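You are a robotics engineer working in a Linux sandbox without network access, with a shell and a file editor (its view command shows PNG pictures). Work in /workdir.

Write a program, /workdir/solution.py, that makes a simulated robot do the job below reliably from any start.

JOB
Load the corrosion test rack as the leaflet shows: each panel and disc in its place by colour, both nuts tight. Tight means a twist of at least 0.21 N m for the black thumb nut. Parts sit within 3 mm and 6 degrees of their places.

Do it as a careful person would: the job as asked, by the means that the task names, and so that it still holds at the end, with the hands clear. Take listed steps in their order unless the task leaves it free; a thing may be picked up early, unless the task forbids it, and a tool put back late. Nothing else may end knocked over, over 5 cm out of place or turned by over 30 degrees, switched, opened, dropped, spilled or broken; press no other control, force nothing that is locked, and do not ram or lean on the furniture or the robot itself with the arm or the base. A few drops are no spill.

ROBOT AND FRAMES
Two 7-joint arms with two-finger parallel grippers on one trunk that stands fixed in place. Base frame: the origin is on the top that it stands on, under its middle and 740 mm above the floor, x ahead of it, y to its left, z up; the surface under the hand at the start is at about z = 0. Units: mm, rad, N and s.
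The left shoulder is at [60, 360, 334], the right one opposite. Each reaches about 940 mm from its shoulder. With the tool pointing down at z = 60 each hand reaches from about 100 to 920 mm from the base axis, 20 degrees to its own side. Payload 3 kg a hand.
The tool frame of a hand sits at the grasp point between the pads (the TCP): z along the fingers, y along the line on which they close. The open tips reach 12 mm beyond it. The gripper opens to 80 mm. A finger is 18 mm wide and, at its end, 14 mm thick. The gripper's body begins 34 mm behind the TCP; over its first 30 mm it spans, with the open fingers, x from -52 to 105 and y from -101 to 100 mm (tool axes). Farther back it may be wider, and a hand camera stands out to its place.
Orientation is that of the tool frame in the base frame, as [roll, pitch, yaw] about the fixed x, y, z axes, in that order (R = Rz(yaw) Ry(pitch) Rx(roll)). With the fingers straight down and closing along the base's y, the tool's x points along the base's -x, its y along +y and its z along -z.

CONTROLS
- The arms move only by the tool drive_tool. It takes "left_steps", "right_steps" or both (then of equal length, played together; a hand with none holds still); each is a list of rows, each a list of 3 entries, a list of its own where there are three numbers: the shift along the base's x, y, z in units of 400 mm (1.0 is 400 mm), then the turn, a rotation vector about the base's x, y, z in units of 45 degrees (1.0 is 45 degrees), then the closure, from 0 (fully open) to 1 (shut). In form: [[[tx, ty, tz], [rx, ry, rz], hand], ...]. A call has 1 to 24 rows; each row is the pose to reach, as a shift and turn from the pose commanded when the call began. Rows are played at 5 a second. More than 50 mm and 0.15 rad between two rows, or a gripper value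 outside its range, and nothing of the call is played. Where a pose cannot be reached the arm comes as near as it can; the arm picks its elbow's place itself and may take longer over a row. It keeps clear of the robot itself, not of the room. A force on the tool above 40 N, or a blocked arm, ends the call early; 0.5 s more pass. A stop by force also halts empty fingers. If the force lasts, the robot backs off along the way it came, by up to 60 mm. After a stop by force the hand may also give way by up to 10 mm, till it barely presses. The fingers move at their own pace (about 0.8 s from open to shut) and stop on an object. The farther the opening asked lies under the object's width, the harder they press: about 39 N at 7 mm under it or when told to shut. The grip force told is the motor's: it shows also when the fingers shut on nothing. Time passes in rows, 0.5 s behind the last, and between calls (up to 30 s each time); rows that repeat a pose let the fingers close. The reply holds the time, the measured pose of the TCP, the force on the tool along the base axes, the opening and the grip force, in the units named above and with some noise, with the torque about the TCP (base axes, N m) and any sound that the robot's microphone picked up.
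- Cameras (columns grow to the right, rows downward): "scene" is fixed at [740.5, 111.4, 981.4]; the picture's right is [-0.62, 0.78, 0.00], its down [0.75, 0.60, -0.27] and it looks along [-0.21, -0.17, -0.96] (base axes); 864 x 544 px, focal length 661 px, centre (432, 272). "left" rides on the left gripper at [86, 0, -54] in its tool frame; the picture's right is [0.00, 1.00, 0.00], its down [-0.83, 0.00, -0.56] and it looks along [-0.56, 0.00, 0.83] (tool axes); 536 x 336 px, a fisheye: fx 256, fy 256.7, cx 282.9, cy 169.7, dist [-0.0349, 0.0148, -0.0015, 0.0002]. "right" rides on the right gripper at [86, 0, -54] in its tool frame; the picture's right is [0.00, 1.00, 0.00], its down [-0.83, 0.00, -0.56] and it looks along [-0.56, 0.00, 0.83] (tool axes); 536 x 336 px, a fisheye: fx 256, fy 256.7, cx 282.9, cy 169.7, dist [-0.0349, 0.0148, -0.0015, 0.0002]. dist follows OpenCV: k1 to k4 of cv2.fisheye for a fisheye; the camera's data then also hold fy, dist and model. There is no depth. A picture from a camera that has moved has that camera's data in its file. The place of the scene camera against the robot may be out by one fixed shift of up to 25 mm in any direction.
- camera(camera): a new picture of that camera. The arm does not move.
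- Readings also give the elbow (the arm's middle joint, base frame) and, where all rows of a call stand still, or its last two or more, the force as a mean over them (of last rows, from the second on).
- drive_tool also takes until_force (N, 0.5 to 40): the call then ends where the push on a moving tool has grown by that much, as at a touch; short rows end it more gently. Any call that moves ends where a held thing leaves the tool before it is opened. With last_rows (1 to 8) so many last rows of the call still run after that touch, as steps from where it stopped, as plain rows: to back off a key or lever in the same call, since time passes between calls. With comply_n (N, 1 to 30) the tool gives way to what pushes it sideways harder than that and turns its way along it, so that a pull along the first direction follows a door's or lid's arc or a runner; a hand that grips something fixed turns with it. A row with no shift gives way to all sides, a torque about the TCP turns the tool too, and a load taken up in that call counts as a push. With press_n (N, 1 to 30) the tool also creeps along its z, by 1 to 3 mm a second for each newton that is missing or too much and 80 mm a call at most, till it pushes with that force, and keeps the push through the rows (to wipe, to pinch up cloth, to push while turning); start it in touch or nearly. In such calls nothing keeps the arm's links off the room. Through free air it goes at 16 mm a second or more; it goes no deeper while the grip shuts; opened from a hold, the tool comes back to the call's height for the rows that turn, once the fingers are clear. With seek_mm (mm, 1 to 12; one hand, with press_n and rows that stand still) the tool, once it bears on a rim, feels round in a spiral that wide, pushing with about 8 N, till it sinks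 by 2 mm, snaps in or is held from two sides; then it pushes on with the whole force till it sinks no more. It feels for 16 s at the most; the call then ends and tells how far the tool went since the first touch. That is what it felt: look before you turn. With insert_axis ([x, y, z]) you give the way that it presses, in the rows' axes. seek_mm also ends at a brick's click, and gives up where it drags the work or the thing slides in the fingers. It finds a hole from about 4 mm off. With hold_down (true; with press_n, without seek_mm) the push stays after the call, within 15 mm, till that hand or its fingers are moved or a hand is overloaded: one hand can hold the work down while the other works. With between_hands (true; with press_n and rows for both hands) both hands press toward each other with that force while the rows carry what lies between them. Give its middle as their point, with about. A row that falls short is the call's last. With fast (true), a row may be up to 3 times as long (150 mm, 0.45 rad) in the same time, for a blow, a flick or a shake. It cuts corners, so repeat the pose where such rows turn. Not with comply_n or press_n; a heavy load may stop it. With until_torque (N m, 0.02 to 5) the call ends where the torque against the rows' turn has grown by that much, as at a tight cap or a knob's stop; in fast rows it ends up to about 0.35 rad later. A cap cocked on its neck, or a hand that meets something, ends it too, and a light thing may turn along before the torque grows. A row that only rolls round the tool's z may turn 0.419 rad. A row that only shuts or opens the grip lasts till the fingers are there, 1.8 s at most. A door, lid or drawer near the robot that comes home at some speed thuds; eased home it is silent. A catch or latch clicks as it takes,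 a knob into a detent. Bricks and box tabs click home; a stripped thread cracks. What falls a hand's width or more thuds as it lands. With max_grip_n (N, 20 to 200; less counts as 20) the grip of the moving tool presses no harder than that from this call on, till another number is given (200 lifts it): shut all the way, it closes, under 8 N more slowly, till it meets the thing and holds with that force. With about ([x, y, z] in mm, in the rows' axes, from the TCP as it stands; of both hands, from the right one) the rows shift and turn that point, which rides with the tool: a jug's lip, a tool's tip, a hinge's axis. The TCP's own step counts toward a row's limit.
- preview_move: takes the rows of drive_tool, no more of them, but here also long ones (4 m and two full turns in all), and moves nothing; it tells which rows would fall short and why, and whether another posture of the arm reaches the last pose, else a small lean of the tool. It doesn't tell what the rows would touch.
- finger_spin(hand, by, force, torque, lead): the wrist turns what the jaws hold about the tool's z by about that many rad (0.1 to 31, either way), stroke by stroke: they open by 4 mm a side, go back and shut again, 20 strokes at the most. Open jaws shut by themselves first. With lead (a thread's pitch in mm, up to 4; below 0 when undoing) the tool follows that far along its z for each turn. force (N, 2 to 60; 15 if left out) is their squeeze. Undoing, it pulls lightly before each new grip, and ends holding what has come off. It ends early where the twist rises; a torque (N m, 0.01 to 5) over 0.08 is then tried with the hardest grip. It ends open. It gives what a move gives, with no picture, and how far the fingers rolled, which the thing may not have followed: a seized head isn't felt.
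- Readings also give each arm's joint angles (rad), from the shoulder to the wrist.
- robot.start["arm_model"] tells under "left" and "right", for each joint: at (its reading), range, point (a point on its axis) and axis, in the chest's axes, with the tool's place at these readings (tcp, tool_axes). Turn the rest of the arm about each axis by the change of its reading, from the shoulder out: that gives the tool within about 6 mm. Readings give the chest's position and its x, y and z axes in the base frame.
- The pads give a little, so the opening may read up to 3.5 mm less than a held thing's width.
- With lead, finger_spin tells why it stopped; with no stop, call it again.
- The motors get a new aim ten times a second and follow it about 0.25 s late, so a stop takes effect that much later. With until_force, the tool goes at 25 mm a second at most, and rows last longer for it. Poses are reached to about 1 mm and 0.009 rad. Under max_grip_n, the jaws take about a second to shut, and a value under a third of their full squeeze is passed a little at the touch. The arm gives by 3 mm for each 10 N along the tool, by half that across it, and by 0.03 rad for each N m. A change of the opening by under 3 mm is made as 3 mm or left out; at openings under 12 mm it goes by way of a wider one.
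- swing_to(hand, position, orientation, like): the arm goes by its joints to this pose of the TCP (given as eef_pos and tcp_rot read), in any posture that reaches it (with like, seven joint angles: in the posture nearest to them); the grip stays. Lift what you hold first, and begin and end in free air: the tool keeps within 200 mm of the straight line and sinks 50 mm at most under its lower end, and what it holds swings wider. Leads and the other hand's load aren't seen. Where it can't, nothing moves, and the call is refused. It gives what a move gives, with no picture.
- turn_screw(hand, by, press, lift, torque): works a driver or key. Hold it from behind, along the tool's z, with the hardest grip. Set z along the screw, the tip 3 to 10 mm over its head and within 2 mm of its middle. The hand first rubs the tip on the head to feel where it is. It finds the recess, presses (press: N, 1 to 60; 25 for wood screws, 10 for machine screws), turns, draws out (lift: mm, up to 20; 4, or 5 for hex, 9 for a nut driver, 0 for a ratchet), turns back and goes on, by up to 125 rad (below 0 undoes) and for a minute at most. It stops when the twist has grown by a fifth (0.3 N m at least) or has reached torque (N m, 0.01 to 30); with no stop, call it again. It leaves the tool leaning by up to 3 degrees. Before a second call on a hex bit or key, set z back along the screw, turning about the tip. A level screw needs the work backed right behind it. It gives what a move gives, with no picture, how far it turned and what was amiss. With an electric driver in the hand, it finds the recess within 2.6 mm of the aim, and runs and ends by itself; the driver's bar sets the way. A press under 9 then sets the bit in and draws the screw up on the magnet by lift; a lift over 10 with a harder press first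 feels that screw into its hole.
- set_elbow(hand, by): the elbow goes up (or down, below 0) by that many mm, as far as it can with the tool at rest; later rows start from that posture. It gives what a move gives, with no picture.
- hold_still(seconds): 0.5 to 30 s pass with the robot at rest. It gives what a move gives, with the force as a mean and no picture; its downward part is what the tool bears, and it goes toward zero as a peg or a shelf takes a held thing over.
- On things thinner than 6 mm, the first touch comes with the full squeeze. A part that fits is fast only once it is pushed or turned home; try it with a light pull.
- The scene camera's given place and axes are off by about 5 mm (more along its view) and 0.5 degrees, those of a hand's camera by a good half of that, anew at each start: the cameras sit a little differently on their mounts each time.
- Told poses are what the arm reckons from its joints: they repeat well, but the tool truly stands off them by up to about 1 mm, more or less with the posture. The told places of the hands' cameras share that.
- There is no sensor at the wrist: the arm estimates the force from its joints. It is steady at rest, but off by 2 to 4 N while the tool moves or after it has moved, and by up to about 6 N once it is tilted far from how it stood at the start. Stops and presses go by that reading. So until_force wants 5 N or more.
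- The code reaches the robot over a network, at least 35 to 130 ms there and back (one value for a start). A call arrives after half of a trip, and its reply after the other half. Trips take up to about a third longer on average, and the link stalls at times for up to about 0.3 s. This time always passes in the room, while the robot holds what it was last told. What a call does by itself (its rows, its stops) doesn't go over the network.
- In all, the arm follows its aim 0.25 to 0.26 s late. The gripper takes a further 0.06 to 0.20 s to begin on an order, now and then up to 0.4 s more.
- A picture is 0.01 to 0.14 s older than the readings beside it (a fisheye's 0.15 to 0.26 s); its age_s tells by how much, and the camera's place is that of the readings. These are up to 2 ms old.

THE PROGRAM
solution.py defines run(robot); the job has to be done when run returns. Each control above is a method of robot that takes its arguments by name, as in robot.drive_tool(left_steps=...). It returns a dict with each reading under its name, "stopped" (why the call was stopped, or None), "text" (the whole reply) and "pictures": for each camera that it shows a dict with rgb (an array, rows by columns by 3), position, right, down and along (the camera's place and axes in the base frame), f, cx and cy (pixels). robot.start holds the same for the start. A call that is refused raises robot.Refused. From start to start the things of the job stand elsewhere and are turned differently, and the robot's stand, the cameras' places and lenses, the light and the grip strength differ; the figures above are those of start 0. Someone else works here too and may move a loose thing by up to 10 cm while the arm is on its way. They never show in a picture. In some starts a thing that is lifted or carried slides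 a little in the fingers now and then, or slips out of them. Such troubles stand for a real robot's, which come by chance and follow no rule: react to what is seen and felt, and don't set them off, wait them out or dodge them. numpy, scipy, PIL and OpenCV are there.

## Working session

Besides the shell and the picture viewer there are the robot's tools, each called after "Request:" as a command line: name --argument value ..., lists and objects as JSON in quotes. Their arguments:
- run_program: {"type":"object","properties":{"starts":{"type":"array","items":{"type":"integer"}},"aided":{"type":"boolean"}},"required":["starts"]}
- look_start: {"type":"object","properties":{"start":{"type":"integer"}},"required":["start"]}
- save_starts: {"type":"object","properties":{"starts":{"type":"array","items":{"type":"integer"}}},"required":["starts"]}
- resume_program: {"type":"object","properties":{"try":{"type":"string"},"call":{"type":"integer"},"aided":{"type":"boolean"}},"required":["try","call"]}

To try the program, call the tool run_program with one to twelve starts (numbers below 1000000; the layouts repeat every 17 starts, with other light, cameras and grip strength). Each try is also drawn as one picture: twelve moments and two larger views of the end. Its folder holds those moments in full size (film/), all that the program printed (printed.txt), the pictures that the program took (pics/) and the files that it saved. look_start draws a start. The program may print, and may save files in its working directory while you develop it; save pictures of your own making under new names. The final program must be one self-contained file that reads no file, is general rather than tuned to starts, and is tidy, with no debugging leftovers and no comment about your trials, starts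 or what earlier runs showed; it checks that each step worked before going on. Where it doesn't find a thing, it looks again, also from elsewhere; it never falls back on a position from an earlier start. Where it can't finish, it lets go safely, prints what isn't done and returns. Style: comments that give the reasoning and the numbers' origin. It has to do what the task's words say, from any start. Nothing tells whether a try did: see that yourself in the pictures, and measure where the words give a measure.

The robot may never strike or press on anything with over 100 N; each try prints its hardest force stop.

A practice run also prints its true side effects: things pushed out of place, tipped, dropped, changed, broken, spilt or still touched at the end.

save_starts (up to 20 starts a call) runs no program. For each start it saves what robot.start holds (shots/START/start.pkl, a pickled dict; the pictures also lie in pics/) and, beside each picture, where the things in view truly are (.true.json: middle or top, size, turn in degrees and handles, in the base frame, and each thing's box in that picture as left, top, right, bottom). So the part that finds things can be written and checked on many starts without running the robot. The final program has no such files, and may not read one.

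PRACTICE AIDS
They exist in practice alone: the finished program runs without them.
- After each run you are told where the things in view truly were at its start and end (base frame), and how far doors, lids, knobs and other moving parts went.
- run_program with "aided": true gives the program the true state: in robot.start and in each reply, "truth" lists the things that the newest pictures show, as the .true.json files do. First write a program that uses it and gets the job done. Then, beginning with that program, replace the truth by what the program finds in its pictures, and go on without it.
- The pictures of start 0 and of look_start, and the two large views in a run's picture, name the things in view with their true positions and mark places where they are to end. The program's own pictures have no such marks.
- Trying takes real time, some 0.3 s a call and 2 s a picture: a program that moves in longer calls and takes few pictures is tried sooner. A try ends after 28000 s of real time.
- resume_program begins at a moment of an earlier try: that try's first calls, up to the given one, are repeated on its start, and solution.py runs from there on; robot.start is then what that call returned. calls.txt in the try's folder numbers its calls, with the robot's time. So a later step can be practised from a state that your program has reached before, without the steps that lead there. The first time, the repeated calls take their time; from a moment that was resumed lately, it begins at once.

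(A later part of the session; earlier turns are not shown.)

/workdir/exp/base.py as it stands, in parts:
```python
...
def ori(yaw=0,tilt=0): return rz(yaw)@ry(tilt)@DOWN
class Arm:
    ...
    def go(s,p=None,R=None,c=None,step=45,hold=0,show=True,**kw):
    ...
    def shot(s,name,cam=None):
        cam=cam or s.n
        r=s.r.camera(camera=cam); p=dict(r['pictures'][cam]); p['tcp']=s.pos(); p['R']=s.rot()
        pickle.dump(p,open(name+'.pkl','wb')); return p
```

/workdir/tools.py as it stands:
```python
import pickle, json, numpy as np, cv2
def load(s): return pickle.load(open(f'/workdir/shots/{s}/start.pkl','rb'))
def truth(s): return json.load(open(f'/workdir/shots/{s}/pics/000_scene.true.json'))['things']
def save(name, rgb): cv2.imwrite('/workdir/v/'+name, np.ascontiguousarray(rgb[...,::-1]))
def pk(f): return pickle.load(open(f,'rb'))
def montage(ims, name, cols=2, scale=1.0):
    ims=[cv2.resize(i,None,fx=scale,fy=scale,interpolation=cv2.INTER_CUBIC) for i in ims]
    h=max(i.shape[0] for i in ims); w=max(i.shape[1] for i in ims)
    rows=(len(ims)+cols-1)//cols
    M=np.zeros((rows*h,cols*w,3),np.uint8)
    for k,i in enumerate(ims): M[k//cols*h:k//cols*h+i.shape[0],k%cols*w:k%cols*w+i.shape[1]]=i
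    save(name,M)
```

View /workdir/v/a.png

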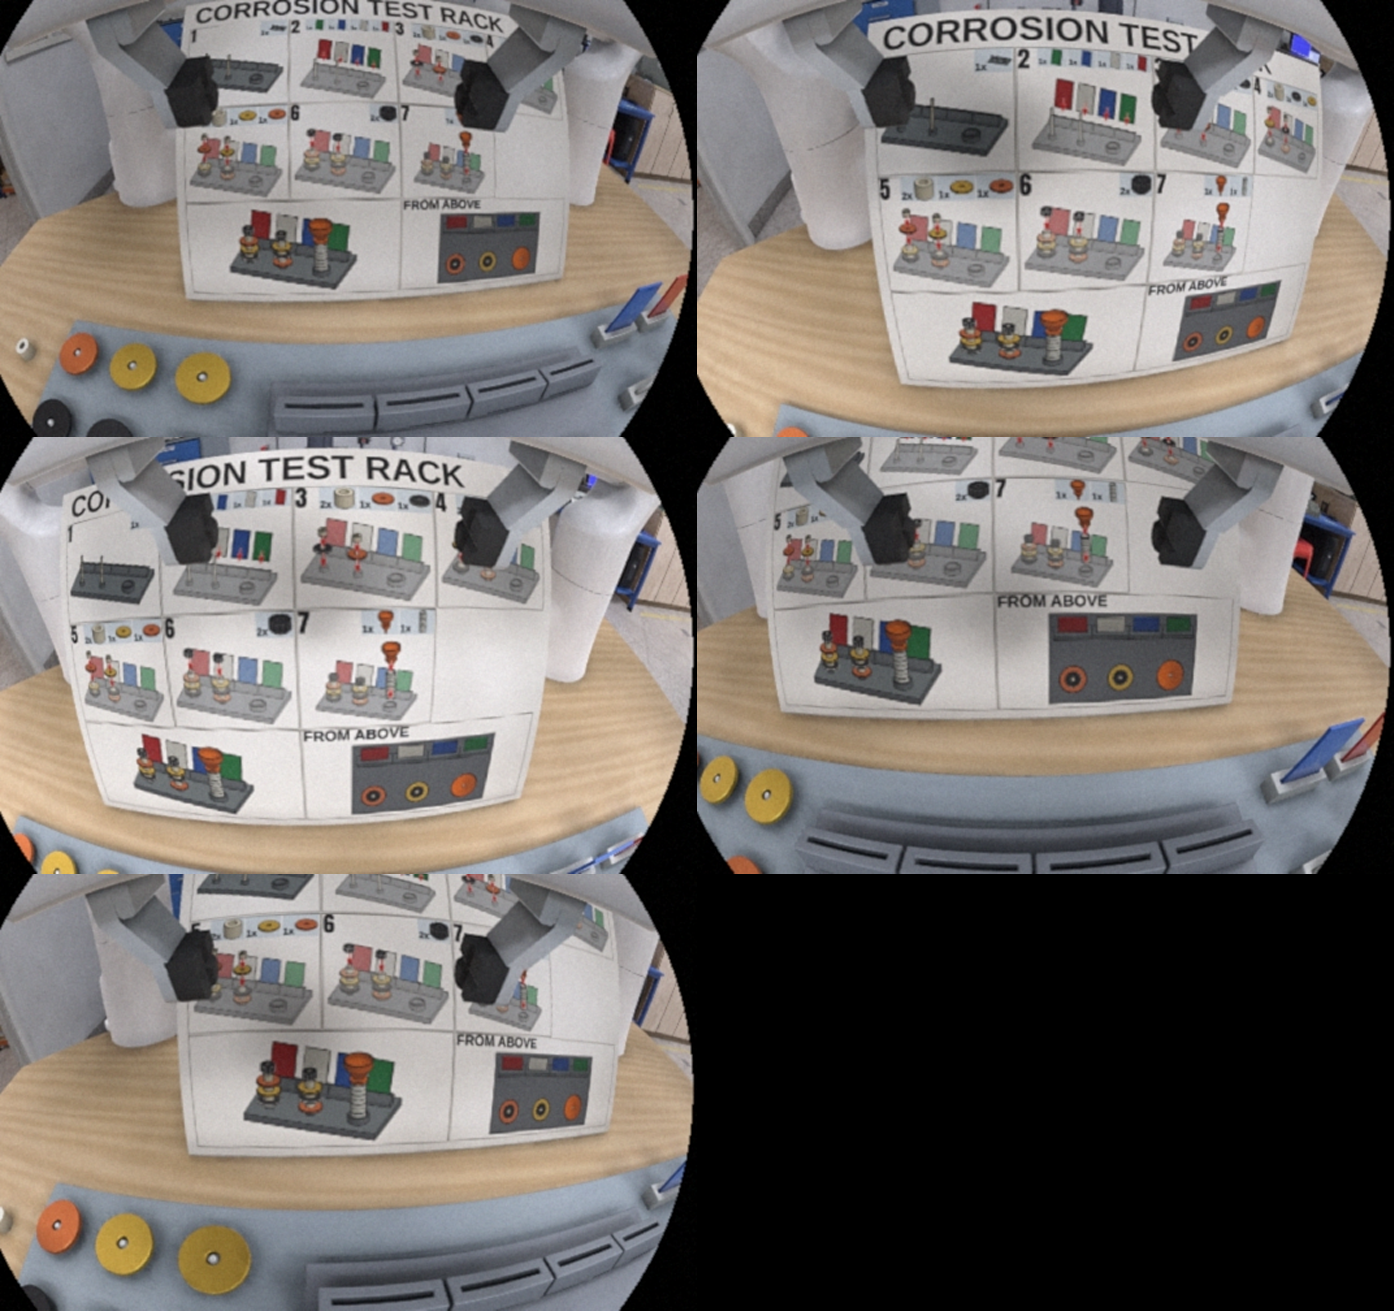

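```bash
cd /workdir; cat >> tools.py <<'E'
class Cam:
    def __init__(s,p):
        s.p=np.array(p['position'],float); s.R=np.array([p['right'],p['down'],p['along']],float).T
        u,_,vt=np.linalg.svd(s.R); s.R=u@vt
        s.f=p['f']; s.fy=p.get('fy',p['f']); s.cx=p['cx']; s.cy=p['cy']; s.k=p.get('dist') if p.get('model')=='fisheye' else None
        s.rgb=p.get('rgb')
    def proj(s,P):
        q=(np.asarray(P,float)-s.p)@s.R
        if s.k is None: return np.stack([s.f*q[...,0]/q[...,2]+s.cx,s.fy*q[...,1]/q[...,2]+s.cy],-1)
        r=np.hypot(q[...,0],q[...,1])+1e-12; t=np.arctan2(r,q[...,2]); k=s.k
        td=t*(1+k[0]*t**2+k[1]*t**4+k[2]*t**6+k[3]*t**8)
        return np.stack([s.f*td*q[...,0]/r+s.cx,s.fy*td*q[...,1]/r+s.cy],-1)
    def ray(s,uv):
        uv=np.asarray(uv,float); x=(uv[...,0]-s.cx)/s.f; y=(uv[...,1]-s.cy)/s.fy
        if s.k is None: d=np.stack([x,y,np.ones_like(x)],-1)
        else:
            td=np.hypot(x,y)+1e-12; t=td.copy(); k=s.k
            for _ in range(8): t=td/(1+k[0]*t**2+k[1]*t**4+k[2]*t**6+k[3]*t**8)
            d=np.stack([np.sin(t)*x/td,np.sin(t)*y/td,np.cos(t)],-1)
        d=d@s.R.T; return d/np.linalg.norm(d,axis=-1,keepdims=True)
    def on(s,uv,z):
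        d=s.ray(uv); return s.p+d*((z-s.p[2])/d[...,2])[...,None]
    def warp(s,o,ex,ey,w,h,res=0.25):
        X,Y=np.meshgrid(np.arange(0,w,res),np.arange(0,h,res))
        P=np.asarray(o,float)+X[...,None]*np.asarray(ex,float)+Y[...,None]*np.asarray(ey,float)
        uv=s.proj(P).astype(np.float32)
        return cv2.remap(s.rgb,uv[...,0],uv[...,1],cv2.INTER_CUBIC)
def tri(obs):
    A=np.zeros((3,3)); b=np.zeros(3)
    for c,uv in obs:
        d=c.ray(uv); M=np.eye(3)-np.outer(d,d); A+=M; b+=M@c.p
    P=np.linalg.solve(A,b); return P,[np.round(c.proj(P)-uv,1) for c,uv in obs]
E
python3 -c "
from tools import *
C={k:Cam(pk(f'runs/003_start0/leaf{k}.pkl')) for k in 'ABCDE'}
def un(k,x,y):
    i='ABCDE'.index(k); x-=i%2*697; y-=i//2*437
    return C[k],np.array([535-x/1.3,335-y/1.3])
print(tri([un('A',187,299),un('B',900,384),un('C',107,805),un('D',780,711),un('E',190,1154)]))
print(tri([un('A',563,277),un('B',1290,338),un('C',522,797),un('D',1230,704),un('E',609,1131)]))
print(tri([un('B',868,22),un('C',65,492)]))
"

```

```text
(array([ 300.28092798, -220.46246264,    5.30387568]), [array([ 1.3, -1.1]), array([-1.7, -0.7]), array([2.4, 1.5]), array([-1.5,  0.9]), array([-1. , -0.7])])
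(array([289.47708561, 206.38503645,   0.79816558]), [array([ 0.9, -2.3]), array([-1. ,  0.5]), array([1.4, 0.2]), array([-1.2,  1.6]), array([-0.3,  0.3])])
(array([ 144.17684066, -227.33619627,  268.89559832]), [array([-0.1, -0.6]), array([0.1, 0.5])])
```

```bash
cd /workdir; cat >> exp/base.py <<'E'
CAMP=np.array([86.,0,-54]); CAMZ=np.array([-0.562,0,0.827])
def look(A,name,P,yaw,tilt,dist,zmin=130):
    R=ori(yaw,tilt); 
    while True:
        p=np.array(P,float)-R@(CAMP+CAMZ*dist)
        if p[2]>=zmin: break
        dist+=2
    A.go(p,R,hold=1); return A.shot(name)
E
cat > exp/e2.py <<'E'
def run(robot):
    R=Arm(robot,'right'); L=Arm(robot,'left')
    L.go([450,480,300])
    # discs as calibration target
    for i,(yaw,tilt,d) in enumerate([(0,0,200),(0,25,170),(-60,10,180),(0,0,130),(80,10,180),(160,20,180)]):
        look(R,f'disc{i}',[428,-246,22],yaw,tilt,d,60)
    R.go([450,-150,220])
    look(R,'leaf3',[192,55,185],175,-26,135)
    look(R,'leaf4',[192,150,185],175,-26,135)
    look(R,'leaf5',[228,-150,122],175,-26,135)
    look(R,'leaf8',[272,-95,45],175,-15,140,60)
    R.go([450,-100,200])
    look(R,'rack0',[450,0,30],175,0,200)
    look(R,'rack1',[420,-60,40],175,15,120,125)
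    look(R,'rack2',[420,60,40],175,15,120,125)
    R.go([520,0,180])
    look(R,'rack3',[520,-50,60],90,-20,150,140)
    look(R,'rack4',[450,-90,30],90,-25,150,130)
    look(R,'rack5',[500,0,30],90,10,200,140)
    look(R,'rack6',[500,0,30],0,10,200,140)
    look(R,'rack7',[520,-50,70],0,-15,140,130)
    look(R,'rack8',[520,90,30],0,10,130,130)
    look(R,'rack9',[430,0,30],0,34,150,130)
    R.go([520,-100,180],ori(0))
    look(R,'spacer0',[585,-242,16],0,0,110,45)
    look(R,'spacer1',[684,-247,10],0,0,110,45)
    R.go([600,-100,150],ori(0))
    look(R,'nut0',[650,-40,16],0,0,120,50)
    look(R,'nut1',[650,-40,16],60,-20,120,50)
    look(R,'nut2',[650,-40,16],0,30,110,70)
    R.go([500,-350,250],ori(0))
    L.go([500,250,250])
    for i,(yaw,tilt,d) in enumerate([(0,0,200),(60,10,200),(-90,-10,200),(-170,-10,180)]):
        look(L,f'pan{i}',[422,257,50],yaw,tilt,d,130)
    L.go([520,250,200])
    for i,(yaw,tilt,d) in enumerate([(-150,0,200),(-90,-20,200),(0,-25,200),(0,20,200),(60,-10,200)]):
        look(L,f'fun{i}',[610,230,50],yaw,tilt,d,140)
    L.go([450,480,300],ori(0))
    R.shot('scene','scene')
E
cat exp/base.py exp/e2.py > solution.py
```

```text
(no output)
```

Request:
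run_program --starts '[0]'

```text
start 0: the program ran to its end; ended at 98 s after 79 calls; force stops 1, the hardest at 45 N; side effects: none; picture: runs/004_start0/film.png
truly, at the start (base frame, mm): steel disc middle [465.0, -246.0, 20.0], turned 90.0 degrees; nylon spacer middle [400.0, -403.0, 8.0], turned -45.0 degrees; copper disc middle [390.0, -312.0, 20.0], turned 90.0 degrees; nylon spacer middle [548.0, -297.0, 16.0], turned -133.0 degrees; brass disc middle [390.0, -180.0, 20.0], turned 90.0 degrees; nylon spacer middle [651.0, -318.0, 16.0], turned -135.0 degrees; steel disc middle [465.0, -312.0, 20.0], turned 90.0 degrees; nylon spacer middle [579.0, -349.0, 16.0], turned -101.0 degrees; copper disc middle [465.0, -180.0, 20.0], turned 90.0 degrees; nylon spacer middle [684.0, -247.0, 9.0], turned -86.0 degrees; brass disc middle [390.0, -246.0, 20.0], turned 90.0 degrees; nylon spacer middle [585.0, -242.0, 16.0], turned 155.0 degrees; red scribed panel middle [385.0, 300.0, 48.0], turned 90.0 degrees; white scribed panel middle [460.0, 215.0, 48.0], turned 90.0 degrees; blue scribed panel middle [385.0, 215.0, 48.0], turned 90.0 degrees; green scribed panel middle [460.0, 300.0, 48.0], turned 90.0 degrees
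truly, at the end (base frame, mm): steel disc middle [465.0, -246.0, 20.0], turned 90.0 degrees; nylon spacer middle [400.0, -403.0, 8.0], turned -45.0 degrees; copper disc middle [390.0, -312.0, 20.0], turned 90.0 degrees; nylon spacer middle [548.0, -297.0, 16.0], turned -133.0 degrees; brass disc middle [390.0, -180.0, 20.0], turned 90.0 degrees; nylon spacer middle [651.0, -318.0, 16.0], turned -135.0 degrees; steel disc middle [465.0, -312.0, 20.0], turned 90.0 degrees; nylon spacer middle [579.0, -349.0, 16.0], turned -101.0 degrees; copper disc middle [465.0, -181.0, 20.0], turned 98.0 degrees; nylon spacer middle [684.0, -247.0, 9.0], turned -86.0 degrees; brass disc middle [390.0, -246.0, 20.0], turned 90.0 degrees; nylon spacer middle [585.0, -242.0, 16.0], turned 155.0 degrees; red scribed panel middle [385.0, 300.0, 48.0], turned 90.0 degrees; white scribed panel middle [460.0, 215.0, 48.0], turned 90.0 degrees; blue scribed panel middle [385.0, 215.0, 48.0], turned 90.0 degrees; green scribed panel middle [460.0, 300.0, 48.0], turned 90.0 degrees
gs are from after the stop); the commanded pose is now the measured one [] 2.6
right t 52.1 go [ 609.2 -242.    53. ] err [-0.8  0.1  0.1] [-0.001 -0.002 -0.006] F [-2.1, 1.9, -1.3] gap 80.0 0.1 stop None [] 1.8
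right t 53.6 go [ 708.2 -247.    47. ] err [-1.1  0.6  0.3] [-0.001  0.    -0.006] F [-1.2, 0.9, -2.8] gap 80.0 0.0 stop None [] 1.0
right t 55.2 go [ 600. -100.  150.] err [-1.5  0.3  0.2] [-0.002 -0.004 -0.008] F [0.4, 2.5, -3.8] gap 80.0 0.1 stop None [] 1.1
right t 56.6 go [668.6 -40.   61.2] err [-1.   0.3 -0.2] [-0.001  0.    -0.006] F [-1.8, 0.4, -1.9] gap 80.0 0.0 stop None [] 1.1
right t 59.0 go [651.  -38.3  64.9] err [-1.   0.7  0.3] [-0.001  0.002 -0.001] F [0.6, -0.7, -3.6] gap 80.0 0.1 stop None [] 1.8
right t 62.0 go [686.8 -40.   71.8] err [-1.7  0.2  0.2] [ 0.001 -0.001 -0.   ] F [-1.4, 1.7, -2.9] gap 80.0 0.0 stop None [] 1.9
right t 65.7 go [ 500. -350.  250.] err [0.1 1.  0.6] [0.006 0.002 0.004] F [-1.8, 1.8, -2.5] gap 80.0 0.1 stop None [] 2.6
left t 68.3 go [500. 250. 250.] err [-0.4  0.7  0. ] [0. 0. 0.] F [0.3, 0.8, -0.7] gap 80.0 0.1 stop None [] 1.8
left t 70.6 go [395.6 257.  161.4] err [-0.4 -0.3  0.5] [-0.    -0.     0.001] F [0.3, 0.2, 0.1] gap 80.0 0.0 stop None [] 1.7
left t 73.1 go [418.7 251.2 164.3] err [ 0.  -0.7 -0.6] [-0.     0.002 -0.004] F [-1.3, 0.1, 0.3] gap 80.0 0.1 stop None [] 1.6
left t 77.8 go [422.  302.3 155.1] err [-0.4 -0.3 -0.2] [-0.    -0.001 -0.002] F [0.4, -0.6, -0.8] gap 80.0 0.0 stop None [] 3.3
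left t 80.6 go [452.9 262.5 140.8] err [-0.5 -0.4 -0.5] [0.001 0.001 0.002] F [-0.5, 0.0, -1.1] gap 80.0 0.0 stop None [] 2.0
left t 81.9 go [520. 250. 200.] err [ 0.  -0.1  0. ] [0.001 0.001 0.003] F [-1.5, 2.3, -1.7] gap 80.0 0.0 stop None [] 0.8
left t 84.0 go [632.9 243.2 161.4] err [-0.9 -0.1 -0.6] [-0.003  0.002  0.001] F [0.5, 0.5, 1.1] gap 80.0 0.2 stop None [] 1.4
left t 86.5 go [610.  292.9 145.7] err [-1.2 -0.2 -0.2] [-0.002 -0.001  0.001] F [-0.6, 0.1, -1.8] gap 80.0 0.1 stop None [] 1.6
left t 89.7 go [537.3 230.  140.8] err [-1.  -0.3  0.3] [-0.001  0.001  0.001] F [0.6, 2.4, -0.8] gap 80.0 0.0 stop None [] 2.1
left t 91.8 go [623.3 230.  163.7] err [-1.1  0.4 -0. ] [ 0.001 -0.002 -0.004] F [-1.0, -0.6, 0.7] gap 80.0 0.1 stop None [] 1.4
left t 94.5 go [587.3 190.7 155.1] err [-0.6 -0.   0.8] [-0.002 -0.003 -0.001] F [0.0, -0.1, 0.8] gap 80.0 0.1 stop None [] 1.7
left t 97.5 go [450. 480. 300.] err [ 0.2 -0.7 -0.3] [ 0.002 -0.003  0.002] F [1.7, 0.6, -0.9] gap 80.0 0.1 stop None [] 2.1
```

```bash
cd /workdir; grep -n -i "force\|short" runs/004_start0/printed.txt | cut -c1-600; python3 -c "
from tools import *
D='runs/004_start0/'
montage([pk(D+f'leaf{k}.pkl')['rgb'][::-1,::-1][60:290,100:400] for k in '3458'],'a.png',2,2.4)
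montage([pk(D+f'rack{k}.pkl')['rgb'][::-1,::-1] for k in range(10)],'b.png',3,1)
"
```

```text
25:right t 49.8 go [ 520. -100.  180.] err [-47.1 109.  -36.6] [0.003 0.555 0.021] F [-2.5, 0.6, -3.4] gap 75.4 0.0 stop stopped in row 2 (right hand): the force on the tool passed its limit at 45 N (the readings are from after the stop); the commanded pose is now the measured one [] 2.6
```

View /workdir/v/a.png

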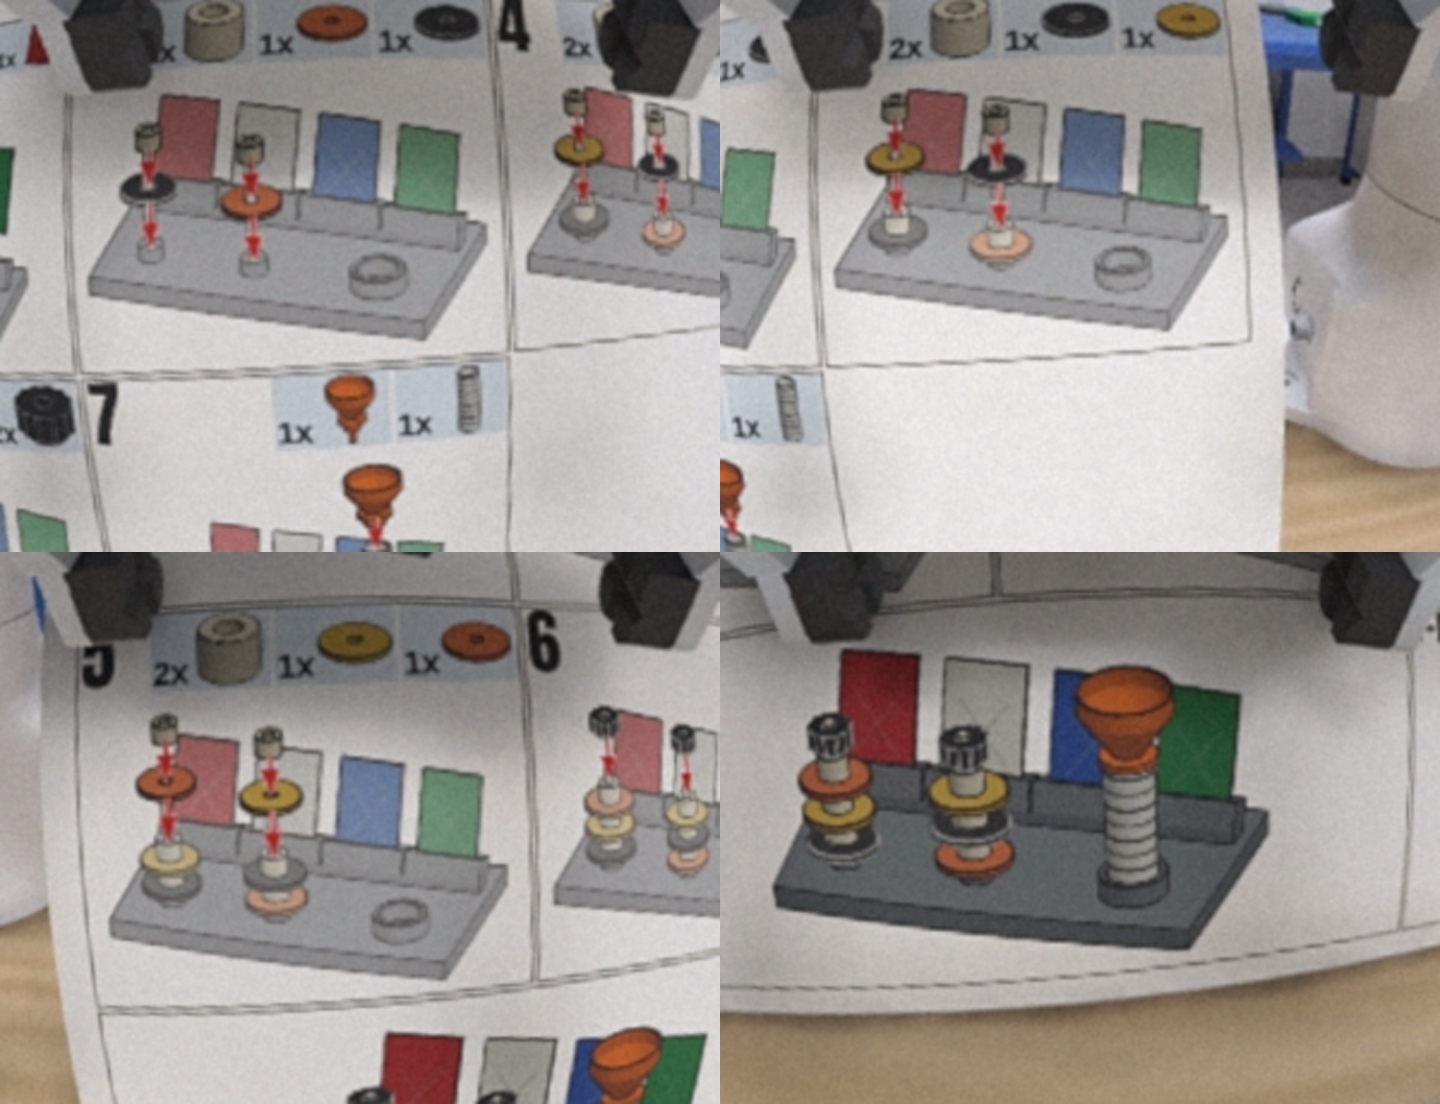

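View /workdir/v/b.png

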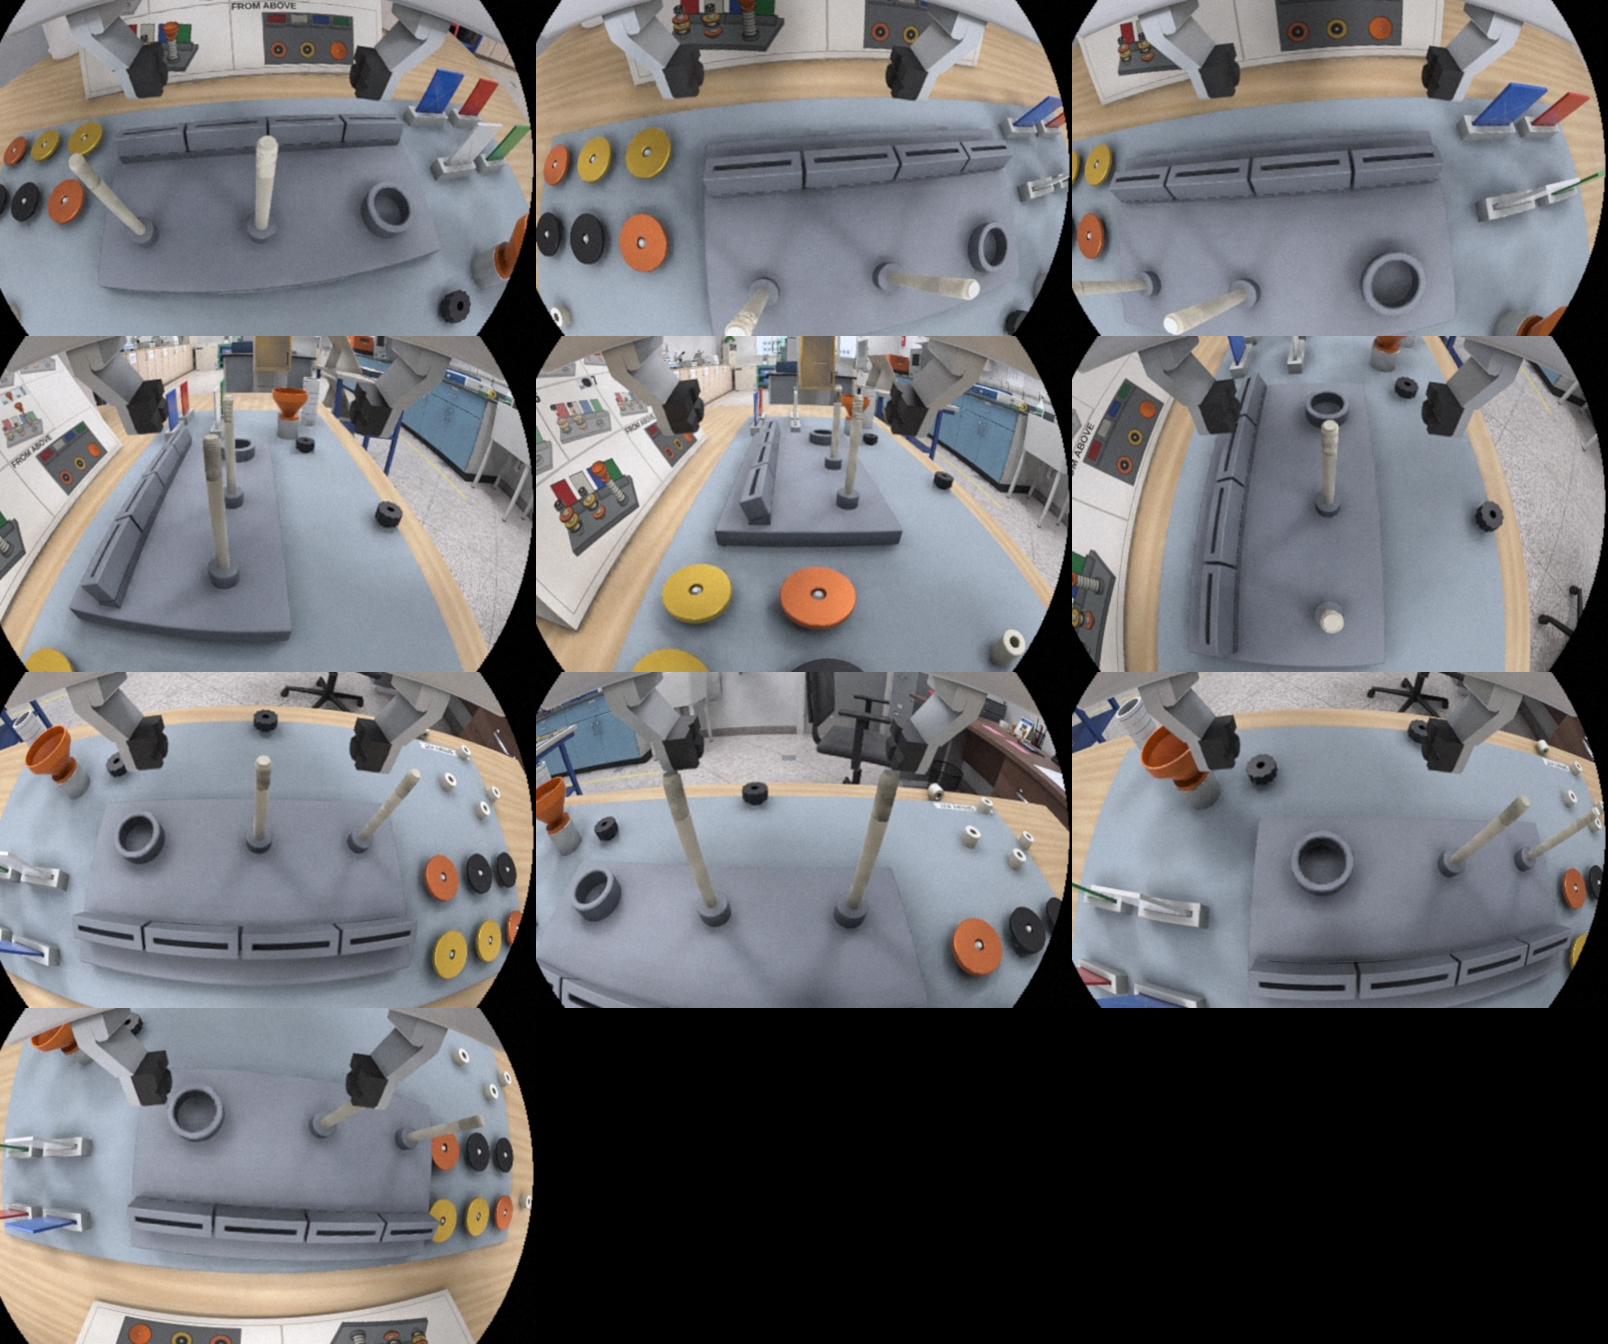

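```bash
cd /workdir; python3 -c "
from tools import *
D='runs/004_start0/'
montage([pk(D+f'{k}.pkl')['rgb'][::-1,::-1][20:300,110:400] for k in 'disc3 spacer0 spacer1 nut0 nut1 nut2'.split()],'a.png',3,1.7)
montage([pk(D+f'{k}.pkl')['rgb'][::-1,::-1][0:300,60:440] for k in 'pan0 pan1 pan2 pan3 fun0 fun1 fun2 fun3 fun4'.split()],'b.png',3,1.3)
"
```

```text
(no output)
```

View /workdir/v/a.png

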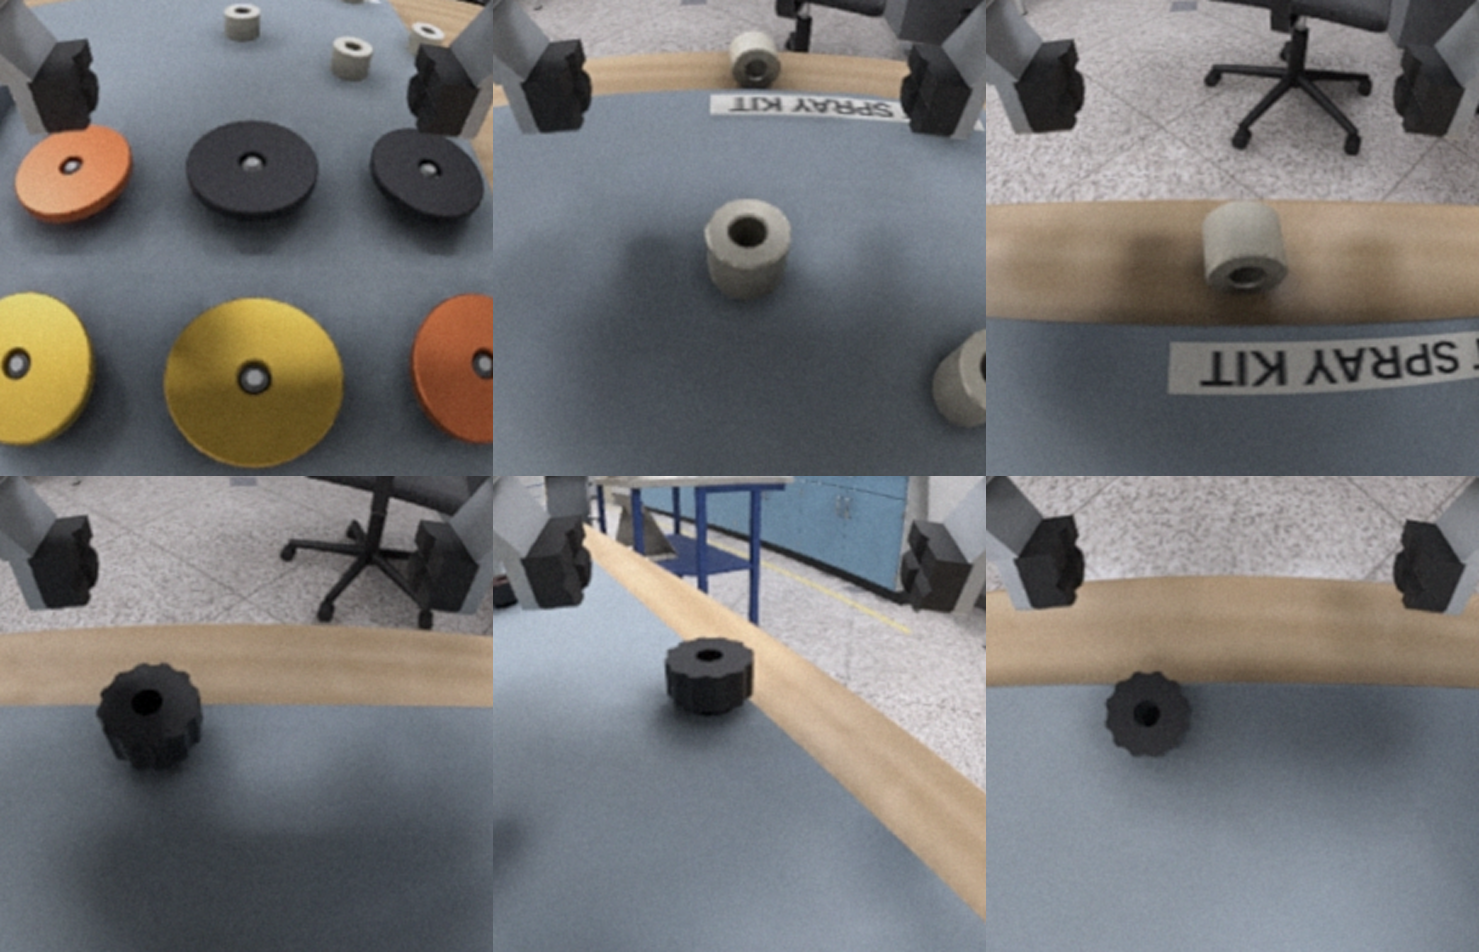

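View /workdir/v/b.png

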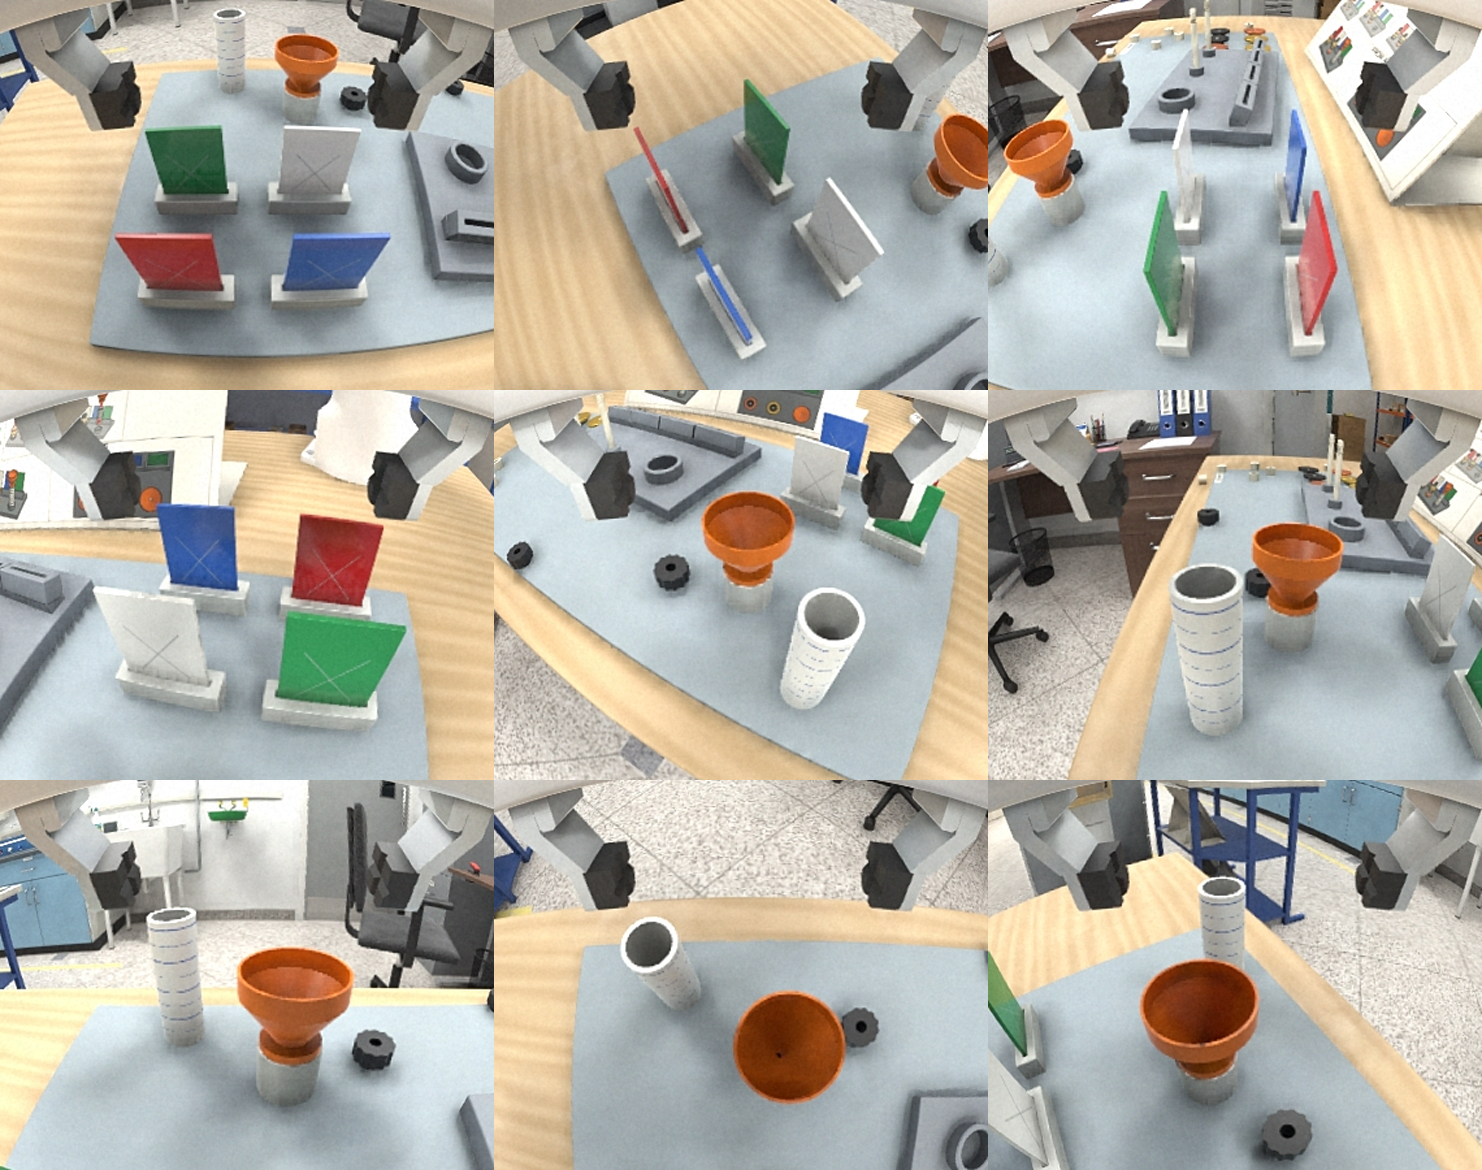

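```bash
cd /workdir; cat >> tools.py <<'E'
from scipy.spatial.transform import Rotation as Rot
from scipy.optimize import least_squares
from scipy import ndimage as ndi
def fixed(p,m):
    c=Cam(p); c.p=c.p+c.R@m[:3]; c.R=c.R@Rot.from_rotvec(m[3:6]).as_matrix(); return c
def circle(c,r,n=60,ax=(0,0,1)):
    ax=np.array(ax,float); ax/=np.linalg.norm(ax); e1=np.cross(ax,[0.3,1,0.1]); e1/=np.linalg.norm(e1); e2=np.cross(ax,e1)
    a=np.arange(n)*2*np.pi/n
    return np.asarray(c,float)+r*(np.cos(a)[:,None]*e1+np.sin(a)[:,None]*e2), (-np.sin(a)[:,None]*e1+np.cos(a)[:,None]*e2)
def edges(cam,P,T,rng=5):
    uv=cam.proj(P); t=cam.proj(P+0.2*T)-uv; t/=np.linalg.norm(t,axis=1,keepdims=True); n=np.stack([t[:,1],-t[:,0]],1)
    s=np.arange(-rng-1,rng+1.01,0.25)
    G=uv[:,None]+s[None,:,None]*n[:,None]
    im=cv2.GaussianBlur(cam.rgb.astype(np.float32),(0,0),0.7)
    pr=cv2.remap(im,G[...,0].astype(np.float32),G[...,1].astype(np.float32),cv2.INTER_CUBIC)
    g=np.linalg.norm(pr[:,4:]-pr[:,:-4],axis=2); ss=s[2:-2]
    k=np.clip(g.argmax(1),1,len(ss)-2); i=np.arange(len(P))
    a,b,c=g[i,k-1],g[i,k],g[i,k+1]; d=np.clip(0.5*(a-c)/np.minimum(a-2*b+c,-1e-6),-1,1)*0.25
    ok=(b>8)&(uv[:,0]>8)&(uv[:,0]<528)&(uv[:,1]>5)&(uv[:,1]<330)&(k>1)&(k<len(ss)-2)
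    return uv+(ss[k]+d)[:,None]*n,n,ok
def draw(cam,curves,box=None,sc=3):
    im=cv2.resize(cam.rgb,None,fx=sc,fy=sc,interpolation=cv2.INTER_CUBIC)
    for P in curves:
        uv=(cam.proj(P)+0.5)*sc-0.5
        for q in uv: cv2.circle(im,(int(round(q[0])),int(round(q[1]))),0,(255,0,255),-1)
    if box is not None: im=im[box[1]*sc:box[3]*sc,box[0]*sc:box[2]*sc]
    return im
E
cat > cal1.py <<'E'
from tools import *
D='runs/004_start0/'
names=[f'disc{i}' for i in range(6)]+['rack1','rack4','rack6','rack7']
P={k:pk(D+k+'.pkl') for k in names}
cs=[(390,-312),(390,-246),(390,-180),(465,-180),(465,-246),(465,-312)]
x=np.zeros(8); x[6]=23; x[7]=22
def model(x,c,cam):
    p,t=circle([*c,x[7]],x[6]); return p,t
for it in range(6):
    obs=[]
    for k in names:
        cam=fixed(P[k],x)
        for c in cs:
            p,t=model(x,c,cam)
            # near half: silhouette is the lower edge
            v=cam.p-[*c,22]; out=(p-[*c,x[7]]); near=(out[:,:2]@v[:2])/23>23
            p=p-near[:,None]*[0,0,5]
            e,n,ok=edges(cam,p,t,6 if it<2 else 2)
            ok&=(cam.proj(p)[:,1]<235)
            if it>2: pass
            obs.append((k,c,near,e,n,ok))
    def res(x,det=False):
        r=[]
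        for k,c,near,e,n,ok in obs:
            cam=fixed(P[k],x); p,t=model(x,c,cam); p=p-near[:,None]*[0,0,5]
            r.append((((cam.proj(p)-e)*n).sum(1))[ok&~near] if 1 else 0)
        return r if det else np.concatenate(r)
    s=least_squares(res,x,loss='soft_l1',f_scale=0.3); x=s.x
    print(x[:3].round(2),np.degrees(x[3:6]).round(3),x[6:].round(2),np.median(abs(s.fun)).round(3))
np.save('calR0.npy',x)
for k in names:
    def r2(d):
        r=[]
        for kk,c,near,e,n,ok in obs:
            if kk!=k: continue
            cam=fixed(P[k],x); p,t=model(x,c,cam); p=p+[d[0],d[1],d[2]]
            r.append((((cam.proj(p)-e)*n).sum(1))[ok&~near])
        return np.concatenate(r)
    s=least_squares(r2,np.zeros(3),loss='soft_l1',f_scale=0.3); print(k,s.x.round(2),np.median(abs(s.fun)).round(3),len(s.fun))
    p=P[k]; print('    cam in tool', (p['R'].T@(p['position']-p['tcp'])).round(2), (p['R'].T@p['along']).round(4))
E
python3 cal1.py
```

```text
[2.9  1.71 3.43] [ 0.296  0.006 -0.384] [22.66 21.23] 0.343
[2.86 1.76 3.4 ] [ 0.323  0.032 -0.335] [22.74 21.3 ] 0.308
[2.89 1.82 3.34] [ 0.331  0.02  -0.338] [22.74 21.34] 0.302
[2.89 1.81 3.32] [ 0.326  0.02  -0.333] [22.75 21.34] 0.31
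[2.9  1.82 3.31] [ 0.33   0.018 -0.336] [22.75 21.35] 0.302
[2.9  1.82 3.32] [ 0.332  0.019 -0.334] [22.75 21.34] 0.308
disc0 [ 0.11 -0.09  0.27] 0.183 203
    cam in tool [ 8.599e+01  3.000e-02 -5.447e+01] [-5.610e-01 -3.000e-04  8.278e-01]
disc1 [0.27 0.19 0.07] 0.199 183
    cam in tool [ 86.23   0.36 -54.15] [-5.622e-01 -4.000e-04  8.271e-01]
disc2 [-0.03  0.06 -0.22] 0.231 203
    cam in tool [ 8.649e+01 -2.000e-02 -5.419e+01] [-0.5629 -0.0016  0.8265]
disc3 [-0.06  0.16  0.11] 0.213 171
    cam in tool [ 86.3    0.27 -54.2 ] [-0.5625 -0.0022  0.8269]
disc4 [0.72 0.36 0.46] 0.187 173
    cam in tool [ 85.67  -0.34 -54.24] [-5.614e-01  1.000e-04  8.275e-01]
disc5 [ 0.26 -0.25  0.47] 0.242 198
    cam in tool [ 8.622e+01 -2.000e-02 -5.428e+01] [-5.624e-01  6.000e-04  8.269e-01]
rack1 [0.39 0.27 0.02] 0.144 171
    cam in tool [ 86.41  -0.4  -54.  ] [-0.5632  0.0011  0.8264]
rack4 [ 0.16  0.17 -0.4 ] 0.189 103
    cam in tool [ 85.68  -0.11 -54.04] [-0.56   -0.0013  0.8285]
rack6 [-0.6  -0.39 -0.57] 0.179 168
    cam in tool [ 86.56   0.39 -54.41] [-0.5621 -0.0011  0.8271]
rack7 [ 0.26 -0.16 -0.06] 0.108 70
    cam in tool [ 86.39   0.17 -54.34] [-0.5618 -0.0027  0.8272]
```

```bash
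cd /workdir; cat >> tools.py <<'E'
def ortho(cam,o,ex,ey,w,h,res=0.2,lab=(0,0),sg=(1,1),step=10,gain=1.0):
    im=np.clip(cam.warp(o,ex,ey,w,h,res)*gain,0,255).astype(np.uint8)
    for a in np.arange(0,w,step):
        x=int(round(a/res)); im[::6,x]=(255,255,0); cv2.putText(im,str(int(lab[0]+sg[0]*a)),(x+2,12),0,0.4,(255,255,0),1)
    for a in np.arange(0,h,step):
        y=int(round(a/res)); im[y,::6]=(255,255,0); cv2.putText(im,str(int(lab[1]+sg[1]*a)),(2,y+12),0,0.4,(255,255,0),1)
    return im
E
python3 -c "
from tools import *
D='runs/004_start0/'; x=np.load('calR0.npy')
C={k:fixed(pk(D+f'rack{k}.pkl'),x) for k in range(10)}
def un(k,X,Y): return C[k],np.array([535-(X-k%3*536),335-(Y-k//3*336)],float)
print('corner near +u top',tri([un(0,100,286),un(3,290,631),un(4,901,532),un(7,892,869)]))
print('corner near -u top',tri([un(3,74,607),un(4,717,532),un(6,411,968)]))
print('corner far +u top',tri([un(0,439,250),un(8,1260,817),un(6,110,800)]))
print('studB top',tri([un(0,266,142),un(1,971,289),un(2,1173,324),un(5,1329,425),un(6,263,760),un(8,1523,801)]))
print('studA top',tri([un(0,76,159),un(5,1331,622),un(6,415,773),un(3,211,436)]))
print('socket',tri([un(0,389,206),un(2,1393,283),un(8,1322,859),un(9,195,1111),un(6,139,835)]))
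print('slot1',tri([un(1,754,164),un(5,1211,611),un(6,379,934),un(0,153,131)]))
print('slot2',tri([un(1,851,157),un(5,1225,522),un(6,290,945),un(2,1209,171),un(9,345,1226)]))
print('slot4',tri([un(2,1399,156),un(6,108,931),un(8,1302,986),un(9,170,1220)]))
a=ortho(C[4],[390,-128,70],[1,0,0],[0,0,-1],70,70,0.125,(390,70),(1,-1),gain=1.6)
b=ortho(C[3],[390,-128,70],[1,0,0],[0,0,-1],70,70,0.125,(390,70),(1,-1),gain=1.6)
c=ortho(C[7],[515,-110,130],[0,1,0],[0,0,-1],60,120,0.21,(-110,130),(1,-1),gain=1.3)
montage([a,b,c],'a.png',3)
"
```

```text
corner near +u top (array([ 539.32811279, -124.59657749,   22.55173198]), [array([1.4, 1.6]), array([ 0.5, -1.3]), array([-0.6, -0.2]), array([2.6, 0.4])])
corner near -u top (array([ 391.69599413, -124.26296838,   23.62238282]), [array([ 4. , -0.6]), array([1.5, 0.8]), array([2.9, 3.6])])
corner far +u top (array([541.1148324 , 142.98411508,  23.9765409 ]), [array([-0.1, -0.7]), array([-1.5,  1.2]), array([ 1.3, -1.4])])
studB top (array([499.15873867,  -1.59580969, 120.06253359]), [array([-1.5, -0.7]), array([-1.2, -1.1]), array([ 0.4, -0.6]), array([ 0.1, -1. ]), array([ 0.4, -1.3]), array([-1.4, -0.6])])
studA top (array([499.19902179, -84.48975129, 120.54676843]), [array([1.3, 0.2]), array([0.2, 1. ]), array([0.6, 0.3]), array([ 0.6, -0.7])])
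socket (array([496.16581186,  87.16470518,  38.27768774]), [array([9. , 1.7]), array([11.1,  2.4]), array([-11.7,  -6.9]), array([29.3, 15.1]), array([-5.5, -3. ])])
slot1 (array([420.04267326, -84.32919729,  46.81881144]), [array([ 0.9, -2.7]), array([1.4, 4.4]), array([-0.1, -2.1]), array([ 2.8, -1. ])])
slot2 (array([418.25983455, -27.01042427,  57.80942094]), [array([4.4, 6.2]), array([16.2,  0.7]), array([-12.6,  -1.9]), array([16.6,  4.7]), array([32.4, 28.4])])
slot4 (array([414.06034166,  98.38278348,  45.52907114]), [array([13.4,  4.7]), array([ -6.5, -10.9]), array([-13.1,  -9.4]), array([25.6, 22.8])])
```

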